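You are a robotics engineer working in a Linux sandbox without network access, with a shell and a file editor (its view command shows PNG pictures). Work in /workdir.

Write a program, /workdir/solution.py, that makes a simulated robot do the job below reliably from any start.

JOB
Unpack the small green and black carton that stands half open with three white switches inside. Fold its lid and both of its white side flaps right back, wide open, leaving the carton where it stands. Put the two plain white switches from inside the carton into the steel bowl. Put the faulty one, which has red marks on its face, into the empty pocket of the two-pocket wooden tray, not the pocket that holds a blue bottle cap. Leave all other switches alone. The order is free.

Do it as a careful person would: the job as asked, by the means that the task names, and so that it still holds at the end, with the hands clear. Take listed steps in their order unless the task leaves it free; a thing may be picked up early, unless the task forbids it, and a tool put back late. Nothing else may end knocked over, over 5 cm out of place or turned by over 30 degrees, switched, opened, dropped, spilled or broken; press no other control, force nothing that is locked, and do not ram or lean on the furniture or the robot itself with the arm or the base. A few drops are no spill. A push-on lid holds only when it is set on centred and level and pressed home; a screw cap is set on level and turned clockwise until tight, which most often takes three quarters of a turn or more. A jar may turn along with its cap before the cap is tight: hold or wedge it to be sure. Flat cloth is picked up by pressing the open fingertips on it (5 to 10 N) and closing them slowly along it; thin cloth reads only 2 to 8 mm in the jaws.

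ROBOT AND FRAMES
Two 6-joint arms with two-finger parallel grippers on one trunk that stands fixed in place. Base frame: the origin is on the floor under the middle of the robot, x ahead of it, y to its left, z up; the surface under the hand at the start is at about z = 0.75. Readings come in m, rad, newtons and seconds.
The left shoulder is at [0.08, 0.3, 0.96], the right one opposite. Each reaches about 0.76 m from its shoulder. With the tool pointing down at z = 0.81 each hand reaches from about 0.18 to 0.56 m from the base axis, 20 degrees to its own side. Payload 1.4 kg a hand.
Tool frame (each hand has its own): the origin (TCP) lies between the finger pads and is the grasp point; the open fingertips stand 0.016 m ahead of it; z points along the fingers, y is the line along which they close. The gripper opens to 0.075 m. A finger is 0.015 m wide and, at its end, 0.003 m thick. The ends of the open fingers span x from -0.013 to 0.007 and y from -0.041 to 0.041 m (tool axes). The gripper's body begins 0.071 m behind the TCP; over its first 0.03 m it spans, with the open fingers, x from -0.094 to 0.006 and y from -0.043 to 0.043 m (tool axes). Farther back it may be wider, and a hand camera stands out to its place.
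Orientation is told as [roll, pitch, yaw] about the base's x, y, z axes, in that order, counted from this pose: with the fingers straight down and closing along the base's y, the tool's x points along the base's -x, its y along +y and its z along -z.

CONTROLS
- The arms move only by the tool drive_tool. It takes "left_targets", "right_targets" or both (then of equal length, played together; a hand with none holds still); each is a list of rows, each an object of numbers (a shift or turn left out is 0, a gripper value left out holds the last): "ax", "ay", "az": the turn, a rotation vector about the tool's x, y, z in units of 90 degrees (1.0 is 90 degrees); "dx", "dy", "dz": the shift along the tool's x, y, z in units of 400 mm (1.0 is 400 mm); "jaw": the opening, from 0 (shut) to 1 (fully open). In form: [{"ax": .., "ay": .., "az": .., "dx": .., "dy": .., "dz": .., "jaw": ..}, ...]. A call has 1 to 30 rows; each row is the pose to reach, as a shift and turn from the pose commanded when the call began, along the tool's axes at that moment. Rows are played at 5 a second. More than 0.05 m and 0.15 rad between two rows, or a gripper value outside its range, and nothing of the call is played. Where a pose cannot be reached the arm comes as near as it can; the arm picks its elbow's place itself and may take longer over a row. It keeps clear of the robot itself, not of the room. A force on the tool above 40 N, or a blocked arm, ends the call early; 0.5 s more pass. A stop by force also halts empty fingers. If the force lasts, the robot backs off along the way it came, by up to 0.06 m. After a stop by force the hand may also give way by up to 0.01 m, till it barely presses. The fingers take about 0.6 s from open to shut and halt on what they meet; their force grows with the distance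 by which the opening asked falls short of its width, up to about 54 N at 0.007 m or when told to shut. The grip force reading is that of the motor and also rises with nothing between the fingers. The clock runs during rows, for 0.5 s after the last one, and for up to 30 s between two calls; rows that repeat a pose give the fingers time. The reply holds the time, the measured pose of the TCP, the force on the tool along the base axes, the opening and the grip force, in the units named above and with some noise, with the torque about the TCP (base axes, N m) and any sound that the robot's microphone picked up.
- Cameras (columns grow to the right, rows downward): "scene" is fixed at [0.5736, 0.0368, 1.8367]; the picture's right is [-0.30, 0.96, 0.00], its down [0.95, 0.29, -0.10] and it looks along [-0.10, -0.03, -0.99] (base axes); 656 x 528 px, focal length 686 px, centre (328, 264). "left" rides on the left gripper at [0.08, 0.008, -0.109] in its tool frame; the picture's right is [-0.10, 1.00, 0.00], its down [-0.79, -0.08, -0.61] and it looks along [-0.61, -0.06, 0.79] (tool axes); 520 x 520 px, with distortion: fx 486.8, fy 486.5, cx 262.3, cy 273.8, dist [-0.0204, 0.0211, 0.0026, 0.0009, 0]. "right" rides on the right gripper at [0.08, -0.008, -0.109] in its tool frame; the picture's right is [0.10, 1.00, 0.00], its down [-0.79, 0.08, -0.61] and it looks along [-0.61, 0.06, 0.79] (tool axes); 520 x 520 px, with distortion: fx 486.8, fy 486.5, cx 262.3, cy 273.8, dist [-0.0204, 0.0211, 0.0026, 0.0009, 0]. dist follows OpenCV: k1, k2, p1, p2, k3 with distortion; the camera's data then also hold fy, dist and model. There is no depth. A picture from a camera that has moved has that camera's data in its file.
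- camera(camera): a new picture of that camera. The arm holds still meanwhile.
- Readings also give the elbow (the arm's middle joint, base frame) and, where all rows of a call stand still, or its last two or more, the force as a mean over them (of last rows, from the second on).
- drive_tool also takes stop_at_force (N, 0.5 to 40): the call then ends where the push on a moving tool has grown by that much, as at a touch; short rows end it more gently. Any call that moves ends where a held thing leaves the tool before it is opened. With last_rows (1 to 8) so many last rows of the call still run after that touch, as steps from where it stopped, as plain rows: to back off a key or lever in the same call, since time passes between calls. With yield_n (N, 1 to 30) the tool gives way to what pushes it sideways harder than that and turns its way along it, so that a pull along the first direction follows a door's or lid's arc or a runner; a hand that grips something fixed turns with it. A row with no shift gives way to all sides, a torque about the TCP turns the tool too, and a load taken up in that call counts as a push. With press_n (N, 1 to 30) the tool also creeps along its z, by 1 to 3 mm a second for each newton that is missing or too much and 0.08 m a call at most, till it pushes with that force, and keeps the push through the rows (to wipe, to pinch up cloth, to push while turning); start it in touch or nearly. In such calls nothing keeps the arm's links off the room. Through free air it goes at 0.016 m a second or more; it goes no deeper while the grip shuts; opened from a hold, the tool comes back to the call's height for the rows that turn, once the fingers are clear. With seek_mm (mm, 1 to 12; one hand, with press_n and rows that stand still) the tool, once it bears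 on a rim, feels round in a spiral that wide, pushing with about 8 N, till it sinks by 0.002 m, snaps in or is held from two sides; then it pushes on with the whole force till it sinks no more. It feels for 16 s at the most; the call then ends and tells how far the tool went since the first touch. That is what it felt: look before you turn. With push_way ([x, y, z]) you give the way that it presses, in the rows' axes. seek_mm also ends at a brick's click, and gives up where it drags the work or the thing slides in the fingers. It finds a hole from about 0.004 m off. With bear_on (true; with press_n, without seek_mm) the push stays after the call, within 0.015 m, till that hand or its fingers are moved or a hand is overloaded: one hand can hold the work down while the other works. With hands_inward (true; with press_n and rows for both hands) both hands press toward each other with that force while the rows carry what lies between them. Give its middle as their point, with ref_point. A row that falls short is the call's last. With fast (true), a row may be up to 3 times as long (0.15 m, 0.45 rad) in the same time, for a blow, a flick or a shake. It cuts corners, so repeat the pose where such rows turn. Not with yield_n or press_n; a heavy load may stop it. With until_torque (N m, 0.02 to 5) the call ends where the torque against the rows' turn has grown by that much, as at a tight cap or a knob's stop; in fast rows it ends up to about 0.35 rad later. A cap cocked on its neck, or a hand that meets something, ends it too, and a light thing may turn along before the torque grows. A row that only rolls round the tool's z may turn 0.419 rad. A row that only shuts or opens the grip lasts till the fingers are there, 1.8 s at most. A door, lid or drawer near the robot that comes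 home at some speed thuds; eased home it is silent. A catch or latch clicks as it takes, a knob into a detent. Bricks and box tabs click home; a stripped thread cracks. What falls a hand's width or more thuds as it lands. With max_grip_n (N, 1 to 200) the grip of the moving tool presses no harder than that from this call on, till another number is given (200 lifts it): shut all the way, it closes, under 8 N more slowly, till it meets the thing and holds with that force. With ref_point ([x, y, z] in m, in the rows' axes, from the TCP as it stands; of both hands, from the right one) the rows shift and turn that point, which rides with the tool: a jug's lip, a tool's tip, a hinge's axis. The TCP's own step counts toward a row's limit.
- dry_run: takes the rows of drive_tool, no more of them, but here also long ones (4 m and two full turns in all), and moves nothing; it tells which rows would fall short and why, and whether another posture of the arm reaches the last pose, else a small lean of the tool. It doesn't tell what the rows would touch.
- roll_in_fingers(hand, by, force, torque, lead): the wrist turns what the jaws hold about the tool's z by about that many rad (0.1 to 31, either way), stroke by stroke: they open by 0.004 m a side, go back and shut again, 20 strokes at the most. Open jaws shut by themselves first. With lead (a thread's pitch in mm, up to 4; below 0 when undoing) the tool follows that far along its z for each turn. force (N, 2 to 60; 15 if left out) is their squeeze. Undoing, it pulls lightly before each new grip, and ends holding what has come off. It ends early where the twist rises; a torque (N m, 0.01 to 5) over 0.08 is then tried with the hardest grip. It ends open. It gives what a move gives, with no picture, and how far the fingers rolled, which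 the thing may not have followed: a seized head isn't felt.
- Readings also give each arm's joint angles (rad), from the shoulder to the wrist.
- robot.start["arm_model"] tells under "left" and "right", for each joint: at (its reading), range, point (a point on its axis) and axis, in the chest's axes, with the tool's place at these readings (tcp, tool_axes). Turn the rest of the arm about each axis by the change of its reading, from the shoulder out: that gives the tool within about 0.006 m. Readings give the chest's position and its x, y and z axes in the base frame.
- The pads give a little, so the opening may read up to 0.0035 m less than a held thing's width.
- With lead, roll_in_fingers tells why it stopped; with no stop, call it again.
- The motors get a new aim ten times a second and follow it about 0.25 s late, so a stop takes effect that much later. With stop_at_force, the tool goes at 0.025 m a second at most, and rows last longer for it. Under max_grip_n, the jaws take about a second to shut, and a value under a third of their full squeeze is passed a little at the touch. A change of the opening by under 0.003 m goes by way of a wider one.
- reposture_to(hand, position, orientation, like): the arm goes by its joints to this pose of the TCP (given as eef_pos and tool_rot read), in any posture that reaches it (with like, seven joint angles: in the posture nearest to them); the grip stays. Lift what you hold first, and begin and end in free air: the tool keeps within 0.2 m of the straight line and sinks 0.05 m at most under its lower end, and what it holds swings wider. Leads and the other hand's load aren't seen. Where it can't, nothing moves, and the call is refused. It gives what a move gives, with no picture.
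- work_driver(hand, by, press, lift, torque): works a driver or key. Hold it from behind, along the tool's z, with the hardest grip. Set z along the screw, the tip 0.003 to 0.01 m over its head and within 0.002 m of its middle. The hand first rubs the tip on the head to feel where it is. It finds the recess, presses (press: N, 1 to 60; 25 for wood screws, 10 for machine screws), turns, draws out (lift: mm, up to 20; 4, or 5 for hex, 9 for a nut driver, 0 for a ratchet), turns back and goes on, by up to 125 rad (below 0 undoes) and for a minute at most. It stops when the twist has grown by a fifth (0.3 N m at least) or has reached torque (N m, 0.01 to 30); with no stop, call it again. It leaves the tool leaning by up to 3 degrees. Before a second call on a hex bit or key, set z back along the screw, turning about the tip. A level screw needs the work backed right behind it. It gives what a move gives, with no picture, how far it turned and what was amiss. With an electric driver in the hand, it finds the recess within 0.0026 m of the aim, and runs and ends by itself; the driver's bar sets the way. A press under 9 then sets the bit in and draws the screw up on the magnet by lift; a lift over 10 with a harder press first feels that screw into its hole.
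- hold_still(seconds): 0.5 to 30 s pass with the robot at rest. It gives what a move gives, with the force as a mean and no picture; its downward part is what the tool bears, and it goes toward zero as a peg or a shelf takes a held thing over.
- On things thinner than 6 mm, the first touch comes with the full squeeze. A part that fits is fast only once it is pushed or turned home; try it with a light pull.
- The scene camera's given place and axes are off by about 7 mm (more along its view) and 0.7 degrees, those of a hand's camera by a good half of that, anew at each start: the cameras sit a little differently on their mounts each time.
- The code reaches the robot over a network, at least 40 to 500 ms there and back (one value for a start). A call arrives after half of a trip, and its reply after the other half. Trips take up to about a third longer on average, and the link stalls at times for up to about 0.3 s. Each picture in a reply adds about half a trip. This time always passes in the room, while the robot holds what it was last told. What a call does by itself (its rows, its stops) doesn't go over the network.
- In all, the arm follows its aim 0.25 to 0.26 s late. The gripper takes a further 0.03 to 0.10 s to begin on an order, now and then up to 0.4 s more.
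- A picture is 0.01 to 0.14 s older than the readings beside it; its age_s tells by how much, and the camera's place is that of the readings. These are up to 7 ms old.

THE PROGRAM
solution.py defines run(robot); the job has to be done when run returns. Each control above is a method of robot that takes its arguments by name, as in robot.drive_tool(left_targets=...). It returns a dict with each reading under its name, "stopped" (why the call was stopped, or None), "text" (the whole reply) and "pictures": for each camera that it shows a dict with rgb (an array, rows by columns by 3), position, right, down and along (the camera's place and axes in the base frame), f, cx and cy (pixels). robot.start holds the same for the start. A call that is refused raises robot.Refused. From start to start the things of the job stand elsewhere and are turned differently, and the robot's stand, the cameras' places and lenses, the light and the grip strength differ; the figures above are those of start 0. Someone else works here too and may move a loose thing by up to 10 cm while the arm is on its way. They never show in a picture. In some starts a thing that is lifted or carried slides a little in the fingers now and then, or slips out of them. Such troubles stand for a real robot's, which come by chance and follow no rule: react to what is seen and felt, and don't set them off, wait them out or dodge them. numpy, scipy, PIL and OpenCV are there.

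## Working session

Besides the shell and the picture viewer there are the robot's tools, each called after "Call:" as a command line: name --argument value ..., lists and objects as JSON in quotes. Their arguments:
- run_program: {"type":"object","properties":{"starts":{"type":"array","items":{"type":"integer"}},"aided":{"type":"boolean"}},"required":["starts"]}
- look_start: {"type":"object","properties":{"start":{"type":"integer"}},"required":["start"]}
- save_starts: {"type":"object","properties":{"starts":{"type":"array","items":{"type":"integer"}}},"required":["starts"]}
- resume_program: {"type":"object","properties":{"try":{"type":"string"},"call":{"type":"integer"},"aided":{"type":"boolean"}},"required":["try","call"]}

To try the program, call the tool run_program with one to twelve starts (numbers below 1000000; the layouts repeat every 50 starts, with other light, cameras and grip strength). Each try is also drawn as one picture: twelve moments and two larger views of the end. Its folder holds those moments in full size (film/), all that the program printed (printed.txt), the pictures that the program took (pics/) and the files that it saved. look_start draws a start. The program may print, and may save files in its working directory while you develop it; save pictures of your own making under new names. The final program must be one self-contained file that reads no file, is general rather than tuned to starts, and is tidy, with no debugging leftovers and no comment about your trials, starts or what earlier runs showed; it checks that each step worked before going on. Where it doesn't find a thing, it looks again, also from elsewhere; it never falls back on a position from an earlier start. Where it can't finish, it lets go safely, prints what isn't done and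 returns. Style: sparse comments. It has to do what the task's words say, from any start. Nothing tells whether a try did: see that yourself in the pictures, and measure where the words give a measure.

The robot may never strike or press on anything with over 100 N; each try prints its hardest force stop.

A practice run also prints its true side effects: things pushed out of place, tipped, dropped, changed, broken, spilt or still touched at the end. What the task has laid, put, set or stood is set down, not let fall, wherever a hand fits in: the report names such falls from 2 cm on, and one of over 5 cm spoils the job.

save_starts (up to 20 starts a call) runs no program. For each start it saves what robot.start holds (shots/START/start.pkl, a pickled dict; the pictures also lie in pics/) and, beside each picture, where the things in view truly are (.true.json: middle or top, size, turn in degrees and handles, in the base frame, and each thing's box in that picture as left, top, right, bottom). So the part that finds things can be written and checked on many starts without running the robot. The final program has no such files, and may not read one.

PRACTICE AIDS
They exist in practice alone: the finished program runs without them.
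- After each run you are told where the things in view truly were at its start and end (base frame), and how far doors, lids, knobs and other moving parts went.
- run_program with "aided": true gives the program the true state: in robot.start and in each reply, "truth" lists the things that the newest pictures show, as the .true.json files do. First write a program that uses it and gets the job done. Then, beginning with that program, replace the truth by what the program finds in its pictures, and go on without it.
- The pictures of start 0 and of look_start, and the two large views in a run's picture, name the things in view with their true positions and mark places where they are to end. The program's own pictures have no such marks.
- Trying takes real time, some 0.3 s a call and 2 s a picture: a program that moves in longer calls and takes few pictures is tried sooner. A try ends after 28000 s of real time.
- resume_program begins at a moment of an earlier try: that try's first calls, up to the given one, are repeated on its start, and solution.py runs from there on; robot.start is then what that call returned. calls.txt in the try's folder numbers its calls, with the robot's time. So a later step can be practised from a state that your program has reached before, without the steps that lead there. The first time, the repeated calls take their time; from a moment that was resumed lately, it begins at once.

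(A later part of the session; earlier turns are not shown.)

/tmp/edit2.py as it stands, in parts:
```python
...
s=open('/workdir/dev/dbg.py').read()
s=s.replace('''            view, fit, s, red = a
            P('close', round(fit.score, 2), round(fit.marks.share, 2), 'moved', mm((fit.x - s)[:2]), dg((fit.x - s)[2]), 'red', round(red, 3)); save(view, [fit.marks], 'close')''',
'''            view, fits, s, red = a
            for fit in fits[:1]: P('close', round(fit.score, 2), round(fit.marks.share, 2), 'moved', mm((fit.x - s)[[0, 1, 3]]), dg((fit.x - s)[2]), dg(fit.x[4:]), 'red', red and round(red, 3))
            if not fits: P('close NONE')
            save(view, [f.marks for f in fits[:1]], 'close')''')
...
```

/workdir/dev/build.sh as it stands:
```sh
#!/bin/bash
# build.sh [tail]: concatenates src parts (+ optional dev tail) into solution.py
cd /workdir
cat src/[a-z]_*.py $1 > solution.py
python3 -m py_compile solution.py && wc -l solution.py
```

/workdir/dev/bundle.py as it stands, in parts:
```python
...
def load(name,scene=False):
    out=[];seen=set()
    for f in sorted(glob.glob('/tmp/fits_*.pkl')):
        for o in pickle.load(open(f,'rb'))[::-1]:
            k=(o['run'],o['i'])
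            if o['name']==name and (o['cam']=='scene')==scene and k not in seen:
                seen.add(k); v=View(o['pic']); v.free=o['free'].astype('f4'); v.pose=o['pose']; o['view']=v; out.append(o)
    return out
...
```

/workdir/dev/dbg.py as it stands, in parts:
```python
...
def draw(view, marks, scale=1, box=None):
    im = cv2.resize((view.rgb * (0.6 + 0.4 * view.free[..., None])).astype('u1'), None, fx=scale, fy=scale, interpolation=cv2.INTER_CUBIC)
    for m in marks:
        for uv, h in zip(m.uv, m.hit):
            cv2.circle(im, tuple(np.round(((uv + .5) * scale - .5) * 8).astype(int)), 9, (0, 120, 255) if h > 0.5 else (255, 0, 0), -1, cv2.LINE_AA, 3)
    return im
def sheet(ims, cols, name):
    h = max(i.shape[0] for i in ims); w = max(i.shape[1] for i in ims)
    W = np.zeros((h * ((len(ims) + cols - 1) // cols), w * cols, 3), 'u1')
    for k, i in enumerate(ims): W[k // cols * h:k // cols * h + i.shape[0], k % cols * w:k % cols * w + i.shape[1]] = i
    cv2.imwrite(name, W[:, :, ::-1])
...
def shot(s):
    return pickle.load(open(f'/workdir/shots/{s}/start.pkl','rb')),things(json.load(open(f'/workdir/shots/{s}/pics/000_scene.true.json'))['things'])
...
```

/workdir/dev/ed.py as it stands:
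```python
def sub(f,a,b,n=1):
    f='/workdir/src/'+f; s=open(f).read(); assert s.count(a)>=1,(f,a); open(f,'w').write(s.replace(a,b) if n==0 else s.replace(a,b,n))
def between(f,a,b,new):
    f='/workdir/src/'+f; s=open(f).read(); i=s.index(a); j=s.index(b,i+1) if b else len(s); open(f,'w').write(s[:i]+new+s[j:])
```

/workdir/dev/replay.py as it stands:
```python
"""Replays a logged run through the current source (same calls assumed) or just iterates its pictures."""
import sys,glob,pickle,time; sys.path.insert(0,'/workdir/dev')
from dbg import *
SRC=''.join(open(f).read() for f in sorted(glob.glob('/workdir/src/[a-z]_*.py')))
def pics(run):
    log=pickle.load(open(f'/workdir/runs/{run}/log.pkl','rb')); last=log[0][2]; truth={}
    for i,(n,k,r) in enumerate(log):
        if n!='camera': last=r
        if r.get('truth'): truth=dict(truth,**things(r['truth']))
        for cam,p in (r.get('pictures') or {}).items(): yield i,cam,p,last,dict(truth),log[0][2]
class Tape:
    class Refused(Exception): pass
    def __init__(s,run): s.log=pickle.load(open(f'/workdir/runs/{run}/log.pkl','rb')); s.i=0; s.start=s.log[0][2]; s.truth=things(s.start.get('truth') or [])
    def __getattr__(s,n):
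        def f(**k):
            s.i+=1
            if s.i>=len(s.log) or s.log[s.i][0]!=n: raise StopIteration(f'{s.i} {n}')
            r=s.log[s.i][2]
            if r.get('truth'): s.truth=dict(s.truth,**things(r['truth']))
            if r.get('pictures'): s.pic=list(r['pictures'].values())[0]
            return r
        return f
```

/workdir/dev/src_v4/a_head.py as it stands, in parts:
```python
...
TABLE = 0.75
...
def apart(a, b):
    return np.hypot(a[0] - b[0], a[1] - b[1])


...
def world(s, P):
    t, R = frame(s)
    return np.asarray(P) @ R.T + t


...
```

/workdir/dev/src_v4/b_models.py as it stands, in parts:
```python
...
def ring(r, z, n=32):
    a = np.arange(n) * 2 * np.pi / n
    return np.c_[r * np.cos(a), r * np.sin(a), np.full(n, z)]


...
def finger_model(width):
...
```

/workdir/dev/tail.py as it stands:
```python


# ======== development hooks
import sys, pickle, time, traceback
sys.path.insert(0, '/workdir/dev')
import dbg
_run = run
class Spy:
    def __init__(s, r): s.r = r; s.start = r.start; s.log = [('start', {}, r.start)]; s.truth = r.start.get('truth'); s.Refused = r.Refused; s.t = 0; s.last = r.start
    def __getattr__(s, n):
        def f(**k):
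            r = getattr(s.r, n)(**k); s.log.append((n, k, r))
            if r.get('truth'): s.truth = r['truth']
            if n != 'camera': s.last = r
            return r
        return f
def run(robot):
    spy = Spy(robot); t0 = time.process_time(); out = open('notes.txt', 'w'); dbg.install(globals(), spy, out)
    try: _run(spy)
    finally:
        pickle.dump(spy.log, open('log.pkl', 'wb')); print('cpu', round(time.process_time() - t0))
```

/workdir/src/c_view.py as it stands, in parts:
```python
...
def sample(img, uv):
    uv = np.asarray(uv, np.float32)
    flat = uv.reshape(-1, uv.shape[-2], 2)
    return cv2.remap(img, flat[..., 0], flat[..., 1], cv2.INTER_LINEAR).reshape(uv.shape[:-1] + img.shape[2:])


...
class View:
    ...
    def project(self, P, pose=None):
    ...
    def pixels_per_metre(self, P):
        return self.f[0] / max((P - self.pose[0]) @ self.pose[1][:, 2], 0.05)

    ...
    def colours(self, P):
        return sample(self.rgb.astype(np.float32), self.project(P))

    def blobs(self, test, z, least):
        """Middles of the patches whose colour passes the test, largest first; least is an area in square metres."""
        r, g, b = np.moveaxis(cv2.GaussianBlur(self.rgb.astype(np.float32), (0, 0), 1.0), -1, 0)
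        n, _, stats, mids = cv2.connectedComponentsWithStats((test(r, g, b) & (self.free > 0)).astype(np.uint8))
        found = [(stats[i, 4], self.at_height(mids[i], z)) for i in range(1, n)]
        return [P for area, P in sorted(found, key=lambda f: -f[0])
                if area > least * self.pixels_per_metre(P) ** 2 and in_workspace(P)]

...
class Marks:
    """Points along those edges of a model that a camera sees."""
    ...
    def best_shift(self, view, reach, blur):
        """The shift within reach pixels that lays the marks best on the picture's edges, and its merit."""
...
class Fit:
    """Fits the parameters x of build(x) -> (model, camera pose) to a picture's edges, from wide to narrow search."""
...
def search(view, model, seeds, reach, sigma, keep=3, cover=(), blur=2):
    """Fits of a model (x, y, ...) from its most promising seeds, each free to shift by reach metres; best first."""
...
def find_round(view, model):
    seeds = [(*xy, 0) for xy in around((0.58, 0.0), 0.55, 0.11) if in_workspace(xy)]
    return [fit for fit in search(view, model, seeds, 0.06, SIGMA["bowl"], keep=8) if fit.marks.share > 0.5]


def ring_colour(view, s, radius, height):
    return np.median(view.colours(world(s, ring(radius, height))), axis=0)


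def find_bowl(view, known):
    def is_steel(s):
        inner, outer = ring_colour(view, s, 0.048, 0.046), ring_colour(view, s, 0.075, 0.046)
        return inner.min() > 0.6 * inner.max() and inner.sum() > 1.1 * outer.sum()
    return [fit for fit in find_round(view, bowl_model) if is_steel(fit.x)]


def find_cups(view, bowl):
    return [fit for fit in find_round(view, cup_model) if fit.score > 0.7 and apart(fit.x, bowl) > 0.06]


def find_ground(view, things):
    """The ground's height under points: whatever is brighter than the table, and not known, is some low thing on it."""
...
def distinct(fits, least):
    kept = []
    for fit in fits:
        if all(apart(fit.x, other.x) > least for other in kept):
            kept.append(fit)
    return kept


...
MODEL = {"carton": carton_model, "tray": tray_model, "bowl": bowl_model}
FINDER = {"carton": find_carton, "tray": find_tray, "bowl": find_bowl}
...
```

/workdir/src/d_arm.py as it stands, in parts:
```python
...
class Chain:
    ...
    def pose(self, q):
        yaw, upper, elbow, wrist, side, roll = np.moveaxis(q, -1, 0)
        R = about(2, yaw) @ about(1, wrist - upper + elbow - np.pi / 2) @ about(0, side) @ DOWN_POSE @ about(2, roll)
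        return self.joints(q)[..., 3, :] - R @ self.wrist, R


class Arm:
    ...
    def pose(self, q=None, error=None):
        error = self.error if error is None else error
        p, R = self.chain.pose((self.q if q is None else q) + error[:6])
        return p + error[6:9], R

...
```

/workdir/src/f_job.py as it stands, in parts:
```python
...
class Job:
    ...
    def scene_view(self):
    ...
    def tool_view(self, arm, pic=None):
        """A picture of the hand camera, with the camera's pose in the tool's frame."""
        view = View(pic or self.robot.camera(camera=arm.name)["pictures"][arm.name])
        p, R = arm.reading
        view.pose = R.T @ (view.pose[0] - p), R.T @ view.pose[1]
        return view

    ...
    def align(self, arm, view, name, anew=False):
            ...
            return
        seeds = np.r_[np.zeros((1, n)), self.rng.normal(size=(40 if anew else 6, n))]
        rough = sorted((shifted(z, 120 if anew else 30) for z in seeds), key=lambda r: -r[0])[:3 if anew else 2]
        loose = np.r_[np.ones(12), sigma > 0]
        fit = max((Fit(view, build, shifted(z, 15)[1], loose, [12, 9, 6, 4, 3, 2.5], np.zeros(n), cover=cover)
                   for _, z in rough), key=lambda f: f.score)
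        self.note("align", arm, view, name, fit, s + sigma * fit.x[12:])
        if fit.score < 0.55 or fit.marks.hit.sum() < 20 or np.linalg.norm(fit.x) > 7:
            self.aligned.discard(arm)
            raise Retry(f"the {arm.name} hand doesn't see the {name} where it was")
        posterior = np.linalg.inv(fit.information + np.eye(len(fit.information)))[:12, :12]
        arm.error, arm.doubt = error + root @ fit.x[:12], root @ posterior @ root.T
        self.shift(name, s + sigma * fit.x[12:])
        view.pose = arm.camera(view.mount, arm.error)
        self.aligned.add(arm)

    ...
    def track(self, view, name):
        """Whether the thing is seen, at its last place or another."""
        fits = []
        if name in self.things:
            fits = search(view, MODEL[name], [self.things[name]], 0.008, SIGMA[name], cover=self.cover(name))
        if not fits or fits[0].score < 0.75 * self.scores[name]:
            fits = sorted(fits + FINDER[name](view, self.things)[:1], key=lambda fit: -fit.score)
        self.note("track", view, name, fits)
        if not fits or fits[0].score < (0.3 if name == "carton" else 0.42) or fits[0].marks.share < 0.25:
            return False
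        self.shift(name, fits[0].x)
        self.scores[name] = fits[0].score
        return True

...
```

```bash
cd /workdir; cat > dev/t20.py <<'E'
"""Finders and finger fit on saved starts."""
import sys,time,glob; sys.path.insert(0,'dev')
from replay import *
exec(SRC)
class Rb:
    def __init__(s,d): s.start=d
    def camera(s,camera): return s.start
for n in map(int,sys.argv[1:]):
    d,T=shot(n); job=Job(Rb(d)); V=job.scene_view(); o=f'{n} med {np.median(V.grey):3.0f}'
    T['tray'][2]=0; off=None
    for k in MODEL:
        F=FINDER[k](V,{})
        if not F: o+=f' | {k} NONE'; continue
        f=F[0]; e=f.x[:3]-T[k][:3]; e[2]=(e[2]+np.pi)%(2*np.pi)-np.pi
        if off is None: off=e[:2].copy()
        bad=np.linalg.norm(e[:2]-off*(k!='carton'))>(.045 if k=='carton' else .01) or abs(e[2])>.05
        alt=max([g.score for g in F if apart(g.x,f.x)>.01]+[0])
        o+=f' | {k} {f.score:.2f}/{f.marks.share:.2f} alt {alt:.2f} {((e[:2]-off*(k!="carton"))*1e3).round().astype(int)}'+' BAD'*int(bad)
    C=find_cups(V,T['bowl']); o+=f' | cups {[(round(float(c.score),2),int(1e3*apart(c.x[:2]-off,T["cup"]))) for c in C] if "cup" in T else len(C)}'
    for arm in job.arms:
        view=job.tool_view(arm,d['pictures'][arm.name]); model=finger_model(arm.width)
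        shift=Marks(view,model).best_shift(view,30,3)[1]; x=-view.pose[1]@np.r_[shift/view.pixels_per_metre(np.zeros(3)),0]
        f=Fit(view,lambda x:(model,(view.pose[0]+x,view.pose[1])),x,[.004]*3,[12,10,8,6,4,3,3],prior=np.zeros(3),spacing=4)
        o+=f' | {f.score:.2f} {(f.x*1e3).round().astype(int)}'
    print(o,flush=True)
E
export OMP_NUM_THREADS=1; (python3 dev/t20.py $(seq 5000 5049) > /tmp/a.txt 2>&1 & python3 dev/t20.py $(seq 5050 5099) > /tmp/b.txt 2>&1; wait); cat /tmp/a.txt /tmp/b.txt > /tmp/t20.txt; wc -l /tmp/t20.txt; grep -E "BAD|NONE|Error|cups \[\]" /tmp/t20.txt; head -8 /tmp/t20.txt
```

```text
100 /tmp/t20.txt
5001 med  68 | carton 0.81/0.82 alt 0.00 [-5  6] | tray NONE | bowl 0.90/1.00 alt 0.39 [-3  0] | cups [(1.0, 617), (1.0, 617), (0.9, 0), (0.9, 0), (0.85, 0), (0.85, 0)] | 0.89 [-2  0 -5] | 0.86 [ 1  0 -3]
5003 med  60 | carton 0.57/0.83 alt 0.00 [-4 -2] | tray NONE | bowl 0.79/1.00 alt 0.00 [-1  4] | cups [(1.0, 576), (1.0, 576), (0.9, 4), (0.8, 3)] | 0.87 [ 5  4 -3] | 0.63 [ 6 -2  1]
5005 med  80 | carton 0.66/0.82 alt 0.00 [-10  -9] | tray NONE | bowl 0.98/1.00 alt 0.42 [-1 -1] | cups [(1.0, 636), (0.95, 2), (0.9, 2)] | 0.78 [ 4  1 -2] | 0.50 [-7  3  0]
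5010 med  72 | carton 0.53/0.79 alt 0.00 [6 3] | tray 0.62/0.58 alt 0.00 [ 3 10] BAD | bowl 0.96/1.00 alt 0.30 [-2 -5] | cups [(1.0, 586), (0.8, 6)] | 0.71 [-1 -2  5] | 0.75 [ 3 -4  2]
5012 med  92 | carton 0.70/0.84 alt 0.00 [5 2] | tray 0.75/0.60 alt 0.00 [-4 -2] | bowl 0.62/1.00 alt 0.48 [2 0] | cups [] | 0.95 [ 2 -2 -7] | 0.92 [3 3 6]
5013 med  68 | carton 0.69/0.77 alt 0.00 [ 1 -3] | tray NONE | bowl 0.91/1.00 alt 0.38 [-1  0] | cups [(0.85, 2), (0.85, 2)] | 0.80 [ 2  2 -3] | 0.92 [ 4  4 -4]
5014 med  64 | carton 0.65/0.84 alt 0.00 [-15   4] | tray NONE | bowl 1.00/1.00 alt 0.38 [-3 -2] | cups [(0.95, 568), (0.95, 567), (0.85, 4)] | 0.88 [ 2 -2  4] | 0.85 [-2  4  8]
5018 med  69 | carton 0.74/0.83 alt 0.00 [-4  0] | tray NONE | bowl 0.98/1.00 alt 0.38 [-3 -1] | cups [(0.9, 3), (0.85, 3)] | 0.97 [ 0 -3 -4] | 0.95 [-5  1  1]
5030 med 101 | carton 0.54/0.82 alt 0.00 [-17  -2] | tray NONE | bowl 0.85/1.00 alt 0.31 [-4  0] | cups [(0.95, 5), (0.95, 5)] | 0.81 [ 2 -1  0] | 0.80 [-1 -1  0]
5034 med  69 | carton 0.65/0.82 alt 0.00 [-1  9] | tray NONE | bowl 0.84/1.00 alt 0.49 [2 0] | cups [(1.0, 594), (1.0, 594), (0.9, 5)] | 0.92 [-4  3  1] | 0.91 [ 2  3 -5]
5035 med  77 | carton 0.77/0.79 alt 0.00 [ 1 26] | tray NONE | bowl 0.69/1.00 alt 0.56 [2 0] | cups [(1.0, 654), (1.0, 654), (0.76, 268), (0.73, 9), (0.72, 267)] | 0.80 [ 2  4 -3] | 0.93 [-2  0  0]
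5036 med  95 | carton 0.61/0.84 alt 0.00 [16  4] | tray NONE | bowl 0.81/1.00 alt 0.53 [ 0 -1] | cups [(0.95, 641), (0.95, 642), (0.83, 14)] | 0.83 [ 2  1 -3] | 0.81 [ 0 -3 -2]
5044 med  76 | carton 0.67/0.85 alt 0.00 [ 1 -9] | tray NONE | bowl 0.73/1.00 alt 0.41 [ 1 -1] | cups [(0.95, 595), (0.8, 1)] | 0.79 [ 2  1 -2] | 0.80 [ 7 -2  0]
5049 med  69 | carton 0.73/0.84 alt 0.00 [-15  -6] | tray NONE | bowl 0.97/1.00 alt 0.50 [-1 -5] | cups [(0.95, 631), (0.95, 631), (0.9, 2), (0.9, 2)] | 0.83 [-2  1 -2] | 0.88 [ 3 -1 -6]
5051 med  78 | carton 0.64/0.84 alt 0.00 [-3  9] | tray NONE | bowl 0.88/1.00 alt 0.34 [-3  5] | cups [(0.85, 6)] | 0.80 [ 2 -1  4] | 0.80 [  2  -4 -10]
5052 med  86 | carton 0.70/0.70 alt 0.00 [-9  2] | tray NONE | bowl 0.81/1.00 alt 0.41 [-3  2] | cups [(0.9, 654)] | 0.85 [-5  1  3] | 0.94 [ 4  2 -7]
5054 med  74 | carton 0.74/0.71 alt 0.00 [ 12 -10] | tray NONE | bowl 0.79/1.00 alt 0.00 [5 1] | cups [(0.95, 3), (0.9, 3)] | 0.86 [0 1 1] | 0.96 [1 2 3]
5055 med  83 | carton 0.77/0.84 alt 0.00 [-14   2] | tray NONE | bowl 0.94/1.00 alt 0.40 [-2 -1] | cups [(0.95, 2), (0.95, 2)] | 0.87 [-5  1  2] | 0.87 [ 3  2 -2]
5057 med  66 | carton 0.84/0.83 alt 0.00 [  3 -26] | tray NONE | bowl 0.92/1.00 alt 0.50 [ 0 -3] | cups [(1.0, 586), (0.85, 3)] | 0.84 [-6  3  5] | 0.84 [-1 -1  4]
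5061 med  78 | carton 0.72/0.77 alt 0.00 [-3  2] | tray 0.96/0.66 alt 0.00 [0 2] | bowl 1.00/1.00 alt 0.27 [-2 -2] | cups [] | 0.95 [ 5 -1 -2] | 0.79 [ 5 -5 -1]
5070 med  75 | carton 0.78/0.83 alt 0.00 [6 0] | tray NONE | bowl 0.97/1.00 alt 0.49 [1 0] | cups [(1.0, 591), (0.85, 2)] | 0.94 [-3 -1  4] | 0.88 [ 1 -3 -3]
5078 med  59 | carton 0.59/0.82 alt 0.00 [10 -8] | tray NONE | bowl 0.84/1.00 alt 0.54 [1 6] | cups [(1.0, 576), (0.9, 5)] | 0.80 [4 1 0] | 0.81 [ 6 -2  3]
5086 med  77 | carton 0.66/0.75 alt 0.00 [-14  -3] | tray NONE | bowl 0.62/1.00 alt 0.29 [-1  2] | cups [(0.85, 5), (0.8, 5)] | 0.75 [-1  0  1] | 0.90 [ 1 -1  3]
5094 med  72 | carton 0.77/0.76 alt 0.00 [3 6] | tray NONE | bowl 1.00/1.00 alt 0.50 [0 0] | cups [(0.85, 1), (0.85, 601), (0.85, 1), (0.85, 1), (0.85, 602)] | 0.83 [ 0 -4 -4] | 0.81 [-4  1  0]
5099 med  68 | carton 0.73/0.84 alt 0.00 [  1 -12] | tray NONE | bowl 0.62/1.00 alt 0.49 [-1  3] | cups [(1.0, 645), (1.0, 645), (0.95, 646), (0.9, 4), (0.9, 4)] | 0.85 [2 1 0] | 0.90 [3 4 0]
5000 med  78 | carton 0.74/0.77 alt 0.00 [-11  -4] | tray 0.83/0.63 alt 0.00 [0 2] | bowl 1.00/1.00 alt 0.00 [-4 -3] | cups [(0.83, 3)] | 0.85 [ 4 -1 -4] | 0.81 [ 3 -2 -4]
5001 med  68 | carton 0.81/0.82 alt 0.00 [-5  6] | tray NONE | bowl 0.90/1.00 alt 0.39 [-3  0] | cups [(1.0, 617), (1.0, 617), (0.9, 0), (0.9, 0), (0.85, 0), (0.85, 0)] | 0.89 [-2  0 -5] | 0.86 [ 1  0 -3]
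5002 med  72 | carton 0.73/0.78 alt 0.53 [ 4 -6] | tray 0.78/0.68 alt 0.00 [2 3] | bowl 0.97/1.00 alt 0.41 [-1 -4] | cups [(0.75, 3)] | 0.89 [-4 -6  3] | 0.92 [-3  0  0]
5003 med  60 | carton 0.57/0.83 alt 0.00 [-4 -2] | tray NONE | bowl 0.79/1.00 alt 0.00 [-1  4] | cups [(1.0, 576), (1.0, 576), (0.9, 4), (0.8, 3)] | 0.87 [ 5  4 -3] | 0.63 [ 6 -2  1]
5004 med  66 | carton 0.61/0.76 alt 0.51 [-10  -7] | tray 0.78/0.63 alt 0.00 [-1 -1] | bowl 0.73/1.00 alt 0.00 [-2  3] | cups [(0.9, 5), (0.9, 5), (0.84, 603)] | 0.94 [ 2 -3  0] | 0.91 [-3  1  1]
5005 med  80 | carton 0.66/0.82 alt 0.00 [-10  -9] | tray NONE | bowl 0.98/1.00 alt 0.42 [-1 -1] | cups [(1.0, 636), (0.95, 2), (0.9, 2)] | 0.78 [ 4  1 -2] | 0.50 [-7  3  0]
5006 med  76 | carton 0.66/0.84 alt 0.00 [-6 -9] | tray 0.82/0.85 alt 0.00 [ 0 -5] | bowl 0.81/1.00 alt 0.00 [-4  3] | cups [(0.95, 592), (0.95, 592), (0.92, 7)] | 0.93 [ 3 -4 -3] | 0.90 [-1  0  1]
5007 med  89 | carton 0.75/0.71 alt 0.00 [7 0] | tray 0.91/0.68 alt 0.00 [ 4 -2] | bowl 0.89/1.00 alt 0.38 [-3  2] | cups [(0.9, 4), (0.9, 4)] | 0.87 [ 0  1 -6] | 0.96 [ 6 -3 -3]
```

```bash
cd /workdir && cat > dev/t21.py <<'E'
import sys,time,glob; sys.path.insert(0,'dev')
from replay import *
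exec(SRC)
class Rb:
    def __init__(s,d): s.start=d
    def camera(s,camera): return s.start
import re
rows={int(l[:4]):l for l in open('/tmp/t20.txt')}
A=[]
for n in range(5000,5100):
    d,T=shot(n); job=Job(Rb(d)); V=job.scene_view(); l=rows[n]
    off=np.array(re.search(r'carton .*?\[(.*?)\]',l).group(1).split(),float)/1e3
    cap=np.r_[T['tray'][:2]+off+[-.048,0],TABLE+.02]; P=cap+ring(.006,0,8)
    free=sample(V.free,V.project(cap+ring(.012,0,8))).mean(); c=np.median(V.colours(P),0)
    b=T['bowl']+np.r_[off,0]; inner,outer=ring_colour(V,b,.048,.046),ring_colour(V,b,.075,.046)
    cupfree=sample(V.free,V.project(np.r_[T['cup'][:2]+off,TABLE+.075]+ring(.03,0,12))).mean() if 'cup' in T else -1
    g=V.blobs(is_green,TABLE+.16,8e-4)
    A.append((n,free,c[2]/c[0],c[2]/c[1],c[2],inner.min()/inner.max(),inner.sum()/outer.sum(),len(g)))
    if 'NONE' in l and free>.3: print(n,'tray none with cap free',free,c)
    if not re.search(r'cups.*\(\S+, 1?\d\)',l): print(n,'no cup; free',cupfree)
A=np.array(A); np.set_printoptions(suppress=True,precision=2)
F=A[A[:,1]>.9]; print(len(F),'blue b/r,b/g,b',np.percentile(F[:,2:5],[0,5,50],axis=0).T); print('steel',np.percentile(A[:,5:7],[0,5,50],axis=0).T,'green blobs',np.bincount(A[:,7].astype(int)))
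for k in('carton','tray','bowl'):
    s=[float(m.group(1)) for l in rows.values() for m in [re.search(k+r' (0\.\d+|1\.00)/',l)] if m]; print(k,np.percentile(s,[0,2,10,50]))
print('bowl margin',sorted((round(float(m.group(1))-float(m.group(2)),2),n) for n,l in rows.items() for m in [re.search(r'bowl (\S+)/\S+ alt (\S+)',l)])[:5])
print('finger',sorted((float(x),n) for n,l in rows.items() for x in re.findall(r'\| (\d\.\d\d) \[',l))[:12])
E
python3 dev/t21.py
```

```text
5012 no cup; free 0.5833333
5016 no cup; free 0.5833333
5017 no cup; free 0.0
5019 no cup; free 0.5833333
5024 no cup; free 0.0
5025 no cup; free 0.0
5027 no cup; free 0.33333334
5042 no cup; free 0.0
5048 no cup; free 0.16666667
5050 no cup; free 0.25
5052 no cup; free 0.75
5061 no cup; free 0.41666666
5065 no cup; free 0.41666666
5066 no cup; free 0.31510416
5069 no cup; free 0.04378255
5071 no cup; free 0.0
5075 no cup; free 0.5
5077 no cup; free 0.33333334
5082 no cup; free 0.0
5091 no cup; free 0.5
5098 no cup; free 0.0
58 blue b/r,b/g,b [[  2.03   2.14   2.45]
 [  1.61   1.66   1.79]
 [108.82 150.26 192.6 ]]
steel [[0.77 0.8  0.89]
 [1.11 1.28 1.42]] green blobs [ 0 56 44]
carton [0.5  0.53 0.6  0.7 ]
tray [0.54 0.62 0.7  0.84]
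bowl [0.53 0.62 0.7  0.89]
bowl margin [(0.06, 5009), (0.06, 5076), (0.13, 5035), (0.13, 5099), (0.14, 5012)]
finger [(0.34, 5075), (0.5, 5005), (0.5, 5042), (0.63, 5003), (0.65, 5069), (0.65, 5089), (0.71, 5010), (0.71, 5037), (0.72, 5019), (0.72, 5040), (0.74, 5048), (0.75, 5010)]
```

```bash
cd /workdir && cat > dev/t22.py <<'E'
import sys,time,glob; sys.path.insert(0,'dev')
from replay import *
exec(SRC)
class Rb:
    def __init__(s,d): s.start=d
    def camera(s,camera): return s.start
ims=[]; ims2=[]
def crop(V,f):
    im=draw(V,[f.marks],3); u,v=(V.project(world(f.x,[0,0,.046]))*3).astype(int); im=np.pad(im,((200,200),(200,200),(0,0))); return im[v+70:v+330,u+70:u+330].copy()
for n in map(int,sys.argv[1:]):
    d,T=shot(n); job=Job(Rb(d)); V=job.scene_view(); F=distinct(find_round(V,bowl_model),.02)
    for f,o in zip(F[:2],(ims,ims2)):
        inner,outer=ring_colour(V,f.x,.048,.046),ring_colour(V,f.x,.075,.046)
        im=crop(V,f); cv2.putText(im,f'{n} {f.score:.2f} {inner.sum()/outer.sum():.2f} {inner.min()/inner.max():.2f}',(3,14),0,.5,(255,255,0),1); o.append(im)
sheet(ims+ims2,len(ims),'/tmp/m.png')
E
python3 - <<'E'
import re
rows={int(l[:4]):l for l in open('/tmp/t20.txt')}
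print(sorted((float(m.group(1)),n) for n,l in rows.items() for m in [re.search(r'bowl (\S+)/',l)])[:6])
E
python3 dev/t22.py 5009 5076 5035 5099 5012 5086
```

```text
[(0.53, 5064), (0.59, 5009), (0.62, 5012), (0.62, 5083), (0.62, 5086), (0.62, 5099)]
```

View /tmp/m.png

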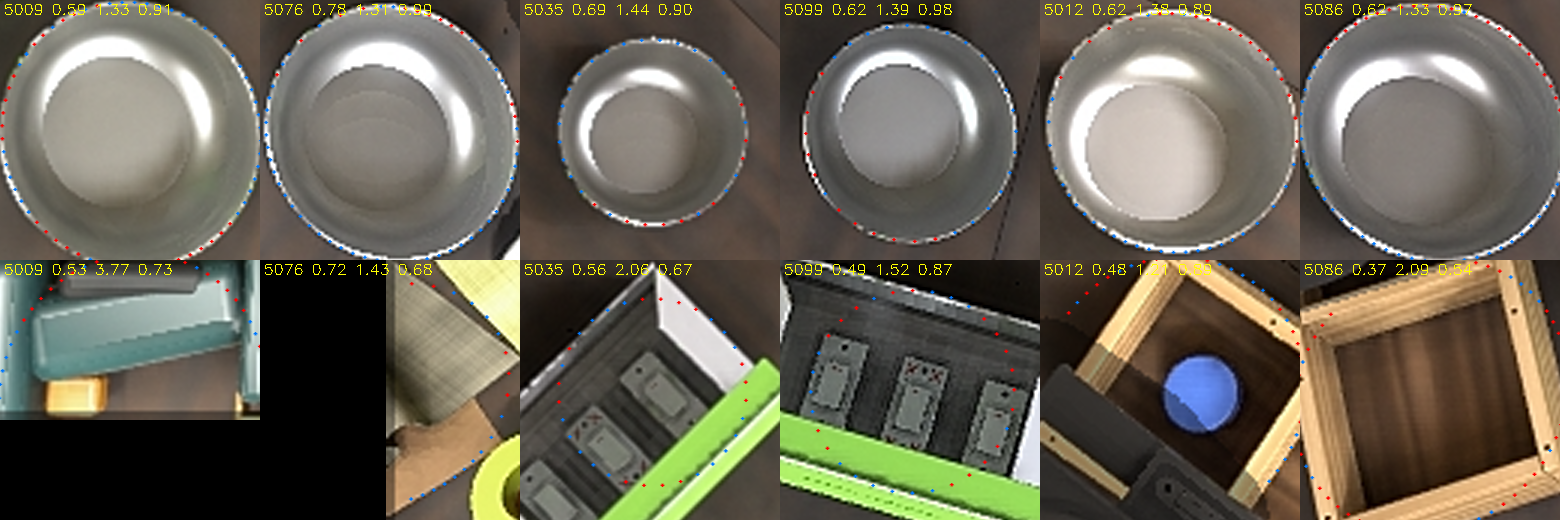

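```bash
cd /workdir && cat > dev/t23.py <<'E'
import sys,time,glob,re; sys.path.insert(0,'dev')
from replay import *
exec(SRC)
class Rb:
    def __init__(s,d): s.start=d
    def camera(s,camera): return s.start
out=[]
def feats(tag,V,true):
    for f in distinct(find_round(V,bowl_model),.02):
        wall=V.colours(world(f.x,ring(.053,.035))); table=np.median(V.colours(world(f.x,ring(.075,.046))).sum(1))
        g=wall.min(1)/(wall.max(1)+1); b=wall.sum(1)/table; u=wall.sum(1)/np.median(wall.sum(1))
        out.append((tag,apart(f.x,true)<.045,f.score,f.marks.share,g,b,u))
part=int(sys.argv[1])
for n in (list(range(50))+list(range(5000,5100)))[part::2]:
    d,T=shot(n); feats(n,Job(Rb(d)).scene_view(),T['bowl'])
for run in sorted(glob.glob('runs/01[568]_*')+glob.glob('runs/022_*'))[part::2]:
    P=[(p,T) for i,cam,p,last,T,st in pics(run[5:]) if cam=='scene']
    for p,T in P[-2:-1]+P[2:3]: feats(run,View(p),T['bowl'])
pickle.dump(out,open(f'/tmp/bowl{part}.pkl','wb'))
E
export OMP_NUM_THREADS=1; (python3 dev/t23.py 0 & python3 dev/t23.py 1; wait); python3 - <<'E'
import pickle,numpy as np
np.set_printoptions(suppress=True,precision=2,linewidth=200)
R=pickle.load(open('/tmp/bowl0.pkl','rb'))+pickle.load(open('/tmp/bowl1.pkl','rb'))
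print(len(set(r[0] for r in R)),sum(r[1] for r in R),len(R))
for gmin,bmin,umax in ((.65,.9,9),(.7,.9,9),(.7,.8,1.5),(.7,0,1.35),(.7,0,1.5),(0,0,1.35)):
    F=np.array([(r[1],((r[4]>gmin)&(r[5]>bmin)&(abs(np.log(r[6]+1e-6))<np.log(umax))).mean(),r[2],r[3]) for r in R]); t=F[:,0]>0
    m=F[:,1]*F[:,2]*F[:,3]
    print(gmin,bmin,umax,'frac true',np.percentile(F[t,1],[0,2,10,50]),'false',np.percentile(F[~t,1],[50,90,98,100]),'| product true',np.percentile(m[t],[0,2,10]),'false',np.percentile(m[~t],[90,98,100]))
print([(r[0],round(r[2],2),round(r[3],2)) for r in R if r[1] and r[2]*r[3]<.6])
E
```

```text
172 194 999
0.65 0.9 9 frac true [0.75 0.91 1.   1.  ] false [0.28 0.72 0.9  1.  ] | product true [0.37 0.53 0.66] false [0.28 0.34 0.42]
0.7 0.9 9 frac true [0.75 0.91 1.   1.  ] false [0.25 0.69 0.88 1.  ] | product true [0.37 0.53 0.66] false [0.28 0.34 0.42]
0.7 0.8 1.5 frac true [0.66 0.75 0.94 1.  ] false [0.12 0.47 0.66 1.  ] | product true [0.32 0.46 0.6 ] false [0.18 0.24 0.39]
0.7 0 1.35 frac true [0.62 0.75 0.88 1.  ] false [0.12 0.47 0.62 1.  ] | product true [0.32 0.44 0.59] false [0.17 0.25 0.37]
0.7 0 1.5 frac true [0.69 0.75 0.94 1.  ] false [0.19 0.53 0.69 1.  ] | product true [0.37 0.46 0.6 ] false [0.2  0.28 0.44]
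0 0 1.35 frac true [0.62 0.75 0.88 1.  ] false [0.44 0.68 0.75 1.  ] | product true [0.32 0.44 0.59] false [0.26 0.33 0.44]
[(5032, np.float32(0.76), np.float64(0.69)), (5062, np.float32(0.92), np.float64(0.53)), (5064, np.float32(0.53), np.float64(1.0)), ('runs/015_start139', np.float32(0.51), np.float64(1.0)), (21, np.float32(0.78), np.float64(0.58)), (43, np.float32(0.59), np.float64(1.0)), (5009, np.float32(0.59), np.float64(1.0)), (5071, np.float32(0.7), np.float64(0.84))]
```

```bash
cd /workdir && python3 - <<'E'
import sys; sys.path.insert(0,'dev')
from ed import *
between('c_view.py','def ring_colour(','def find_cups(','''def find_bowl(view, known):
    """The steel bowl is the round thing whose wall is evenly grey."""
    def grey(fit):
        wall = view.colours(world(fit.x, ring(0.053, 0.035))) + 1
        even = np.abs(np.log(wall.sum(1) / np.median(wall.sum(1)))) < 0.4
        return (even & (wall.min(1) > 0.7 * wall.max(1))).mean()

    fits = [fit for fit in find_round(view, bowl_model) if grey(fit) > 0.55]
    return sorted(fits, key=lambda fit: -fit.score * fit.marks.share * grey(fit))


''')
sub('f_job.py','''            self.aligned.discard(arm)
''','''            self.aligned.discard(arm)
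            self.scores.pop(name, None)
''')
sub('f_job.py','''        if not fits or fits[0].score < 0.75 * self.scores[name]:''','''        if not fits or fits[0].score < 0.75 * self.scores.get(name, np.inf):''')
E
python3 - <<'E'
import pickle,numpy as np,cv2
R=[]
for n in range(5000,5100):
    d=pickle.load(open(f'/workdir/shots/{n}/start.pkl','rb'))
    for c,p in d['pictures'].items():
        g=p['rgb'].astype('f4').mean(2); lap=cv2.Laplacian(g,cv2.CV_32F); gb=cv2.GaussianBlur(g,(0,0),2)
        m1=np.hypot(cv2.Sobel(g,5,1,0),cv2.Sobel(g,5,0,1)); m2=np.hypot(cv2.Sobel(gb,5,1,0),cv2.Sobel(gb,5,0,1))
        R.append((n,c,np.median(g),np.median(abs(lap)),np.percentile(m1,99.7)/np.percentile(m2,99.7),(g>250).mean(),p['f'],p['rgb'].reshape(-1,3).mean(0)[0]/p['rgb'].reshape(-1,3).mean(0)[2]))
for k,name in ((2,'median'),(3,'noise'),(4,'sharp'),(5,'sat'),(6,'f'),(7,'r/b')):
    for grp in (('scene',),('left','right')):
        S=sorted((r for r in R if r[1] in grp),key=lambda r:r[k]); print(name,grp[0],[(r[0],r[1][0],round(float(r[k]),2)) for r in S[:3]+S[-3:]])
E
```

```text
median scene [(5056, 's', 42.33), (5021, 's', 54.67), (5079, 's', 57.33), (5040, 's', 99.0), (5030, 's', 100.33), (5022, 's', 103.67)]
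median left [(5001, 'l', 34.33), (5087, 'l', 36.0), (5094, 'l', 37.67), (5041, 'r', 97.0), (5006, 'l', 98.33), (5006, 'r', 112.33)]
noise scene [(5045, 's', 2.33), (5004, 's', 2.33), (5015, 's', 2.33), (5078, 's', 3.67), (5088, 's', 3.67), (5098, 's', 3.67)]
noise left [(5014, 'l', 2.0), (5023, 'l', 2.0), (5029, 'l', 2.0), (5006, 'r', 2.67), (5066, 'r', 3.0), (5064, 'l', 3.0)]
sharp scene [(5024, 's', 2.32), (5045, 's', 2.35), (5073, 's', 2.38), (5026, 's', 3.15), (5008, 's', 3.19), (5016, 's', 3.28)]
sharp left [(5035, 'l', 1.66), (5024, 'l', 1.69), (5004, 'l', 1.71), (5071, 'r', 2.69), (5017, 'r', 2.69), (5019, 'r', 2.72)]
sat scene [(5003, 's', 0.0), (5004, 's', 0.0), (5045, 's', 0.0), (5032, 's', 0.05), (5027, 's', 0.06), (5033, 's', 0.06)]
sat left [(5000, 'l', 0.0), (5002, 'r', 0.0), (5004, 'r', 0.0), (5059, 'l', 0.1), (5037, 'l', 0.11), (5003, 'l', 0.11)]
f scene [(5079, 's', 525.8), (5024, 's', 544.6), (5006, 's', 558.3), (5092, 's', 725.3), (5093, 's', 725.3), (5094, 's', 725.3)]
f left [(5000, 'r', 486.8), (5000, 'l', 486.8), (5001, 'r', 486.8), (5098, 'l', 486.8), (5099, 'r', 486.8), (5099, 'l', 486.8)]
r/b scene [(5033, 's', 1.08), (5018, 's', 1.11), (5068, 's', 1.12), (5058, 's', 1.45), (5078, 's', 1.46), (5094, 's', 1.5)]
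r/b left [(5030, 'l', 1.02), (5014, 'l', 1.04), (5068, 'l', 1.05), (5042, 'r', 1.78), (5074, 'r', 1.81), (5024, 'r', 2.02)]
```

```bash
cd /workdir && dev/build.sh dev/tail.py && cat dev/summ.py | head -30
```

```text
1509 solution.py
import json,glob,pickle
import numpy as np
for s in range(50):
    T=json.load(open(f'shots/{s}/pics/000_scene.true.json'))['things']
    g=lambda n:[t for t in T if t['name']==n]
    lid=g('small pale green carton lid')[0]
    c=np.array(lid['pivot'])-[0.062,0,0]
    r=lambda t:np.round(np.array(t.get('centre',t.get('top')))[:2]-c[:2],3).tolist()
    d=pickle.load(open(f'shots/{s}/start.pkl','rb'))
    sc=d['pictures']['scene']
    print(s,np.round(c[:2],3),lid['axis'][0],lid['now'],'red',[r(t) for t in g('red-crossed returned switch')],'bowl',[r(t) for t in g('steel bowl')],'tray',[(r(t),t['yaw']) for t in g('divided wooden tray')],'cap',[r(t) for t in g('blue bottle cap')],'cup',[r(t) for t in g('plastic cup')],np.round(sc['position'],2),sc['f'],d['chest position'][2])
```

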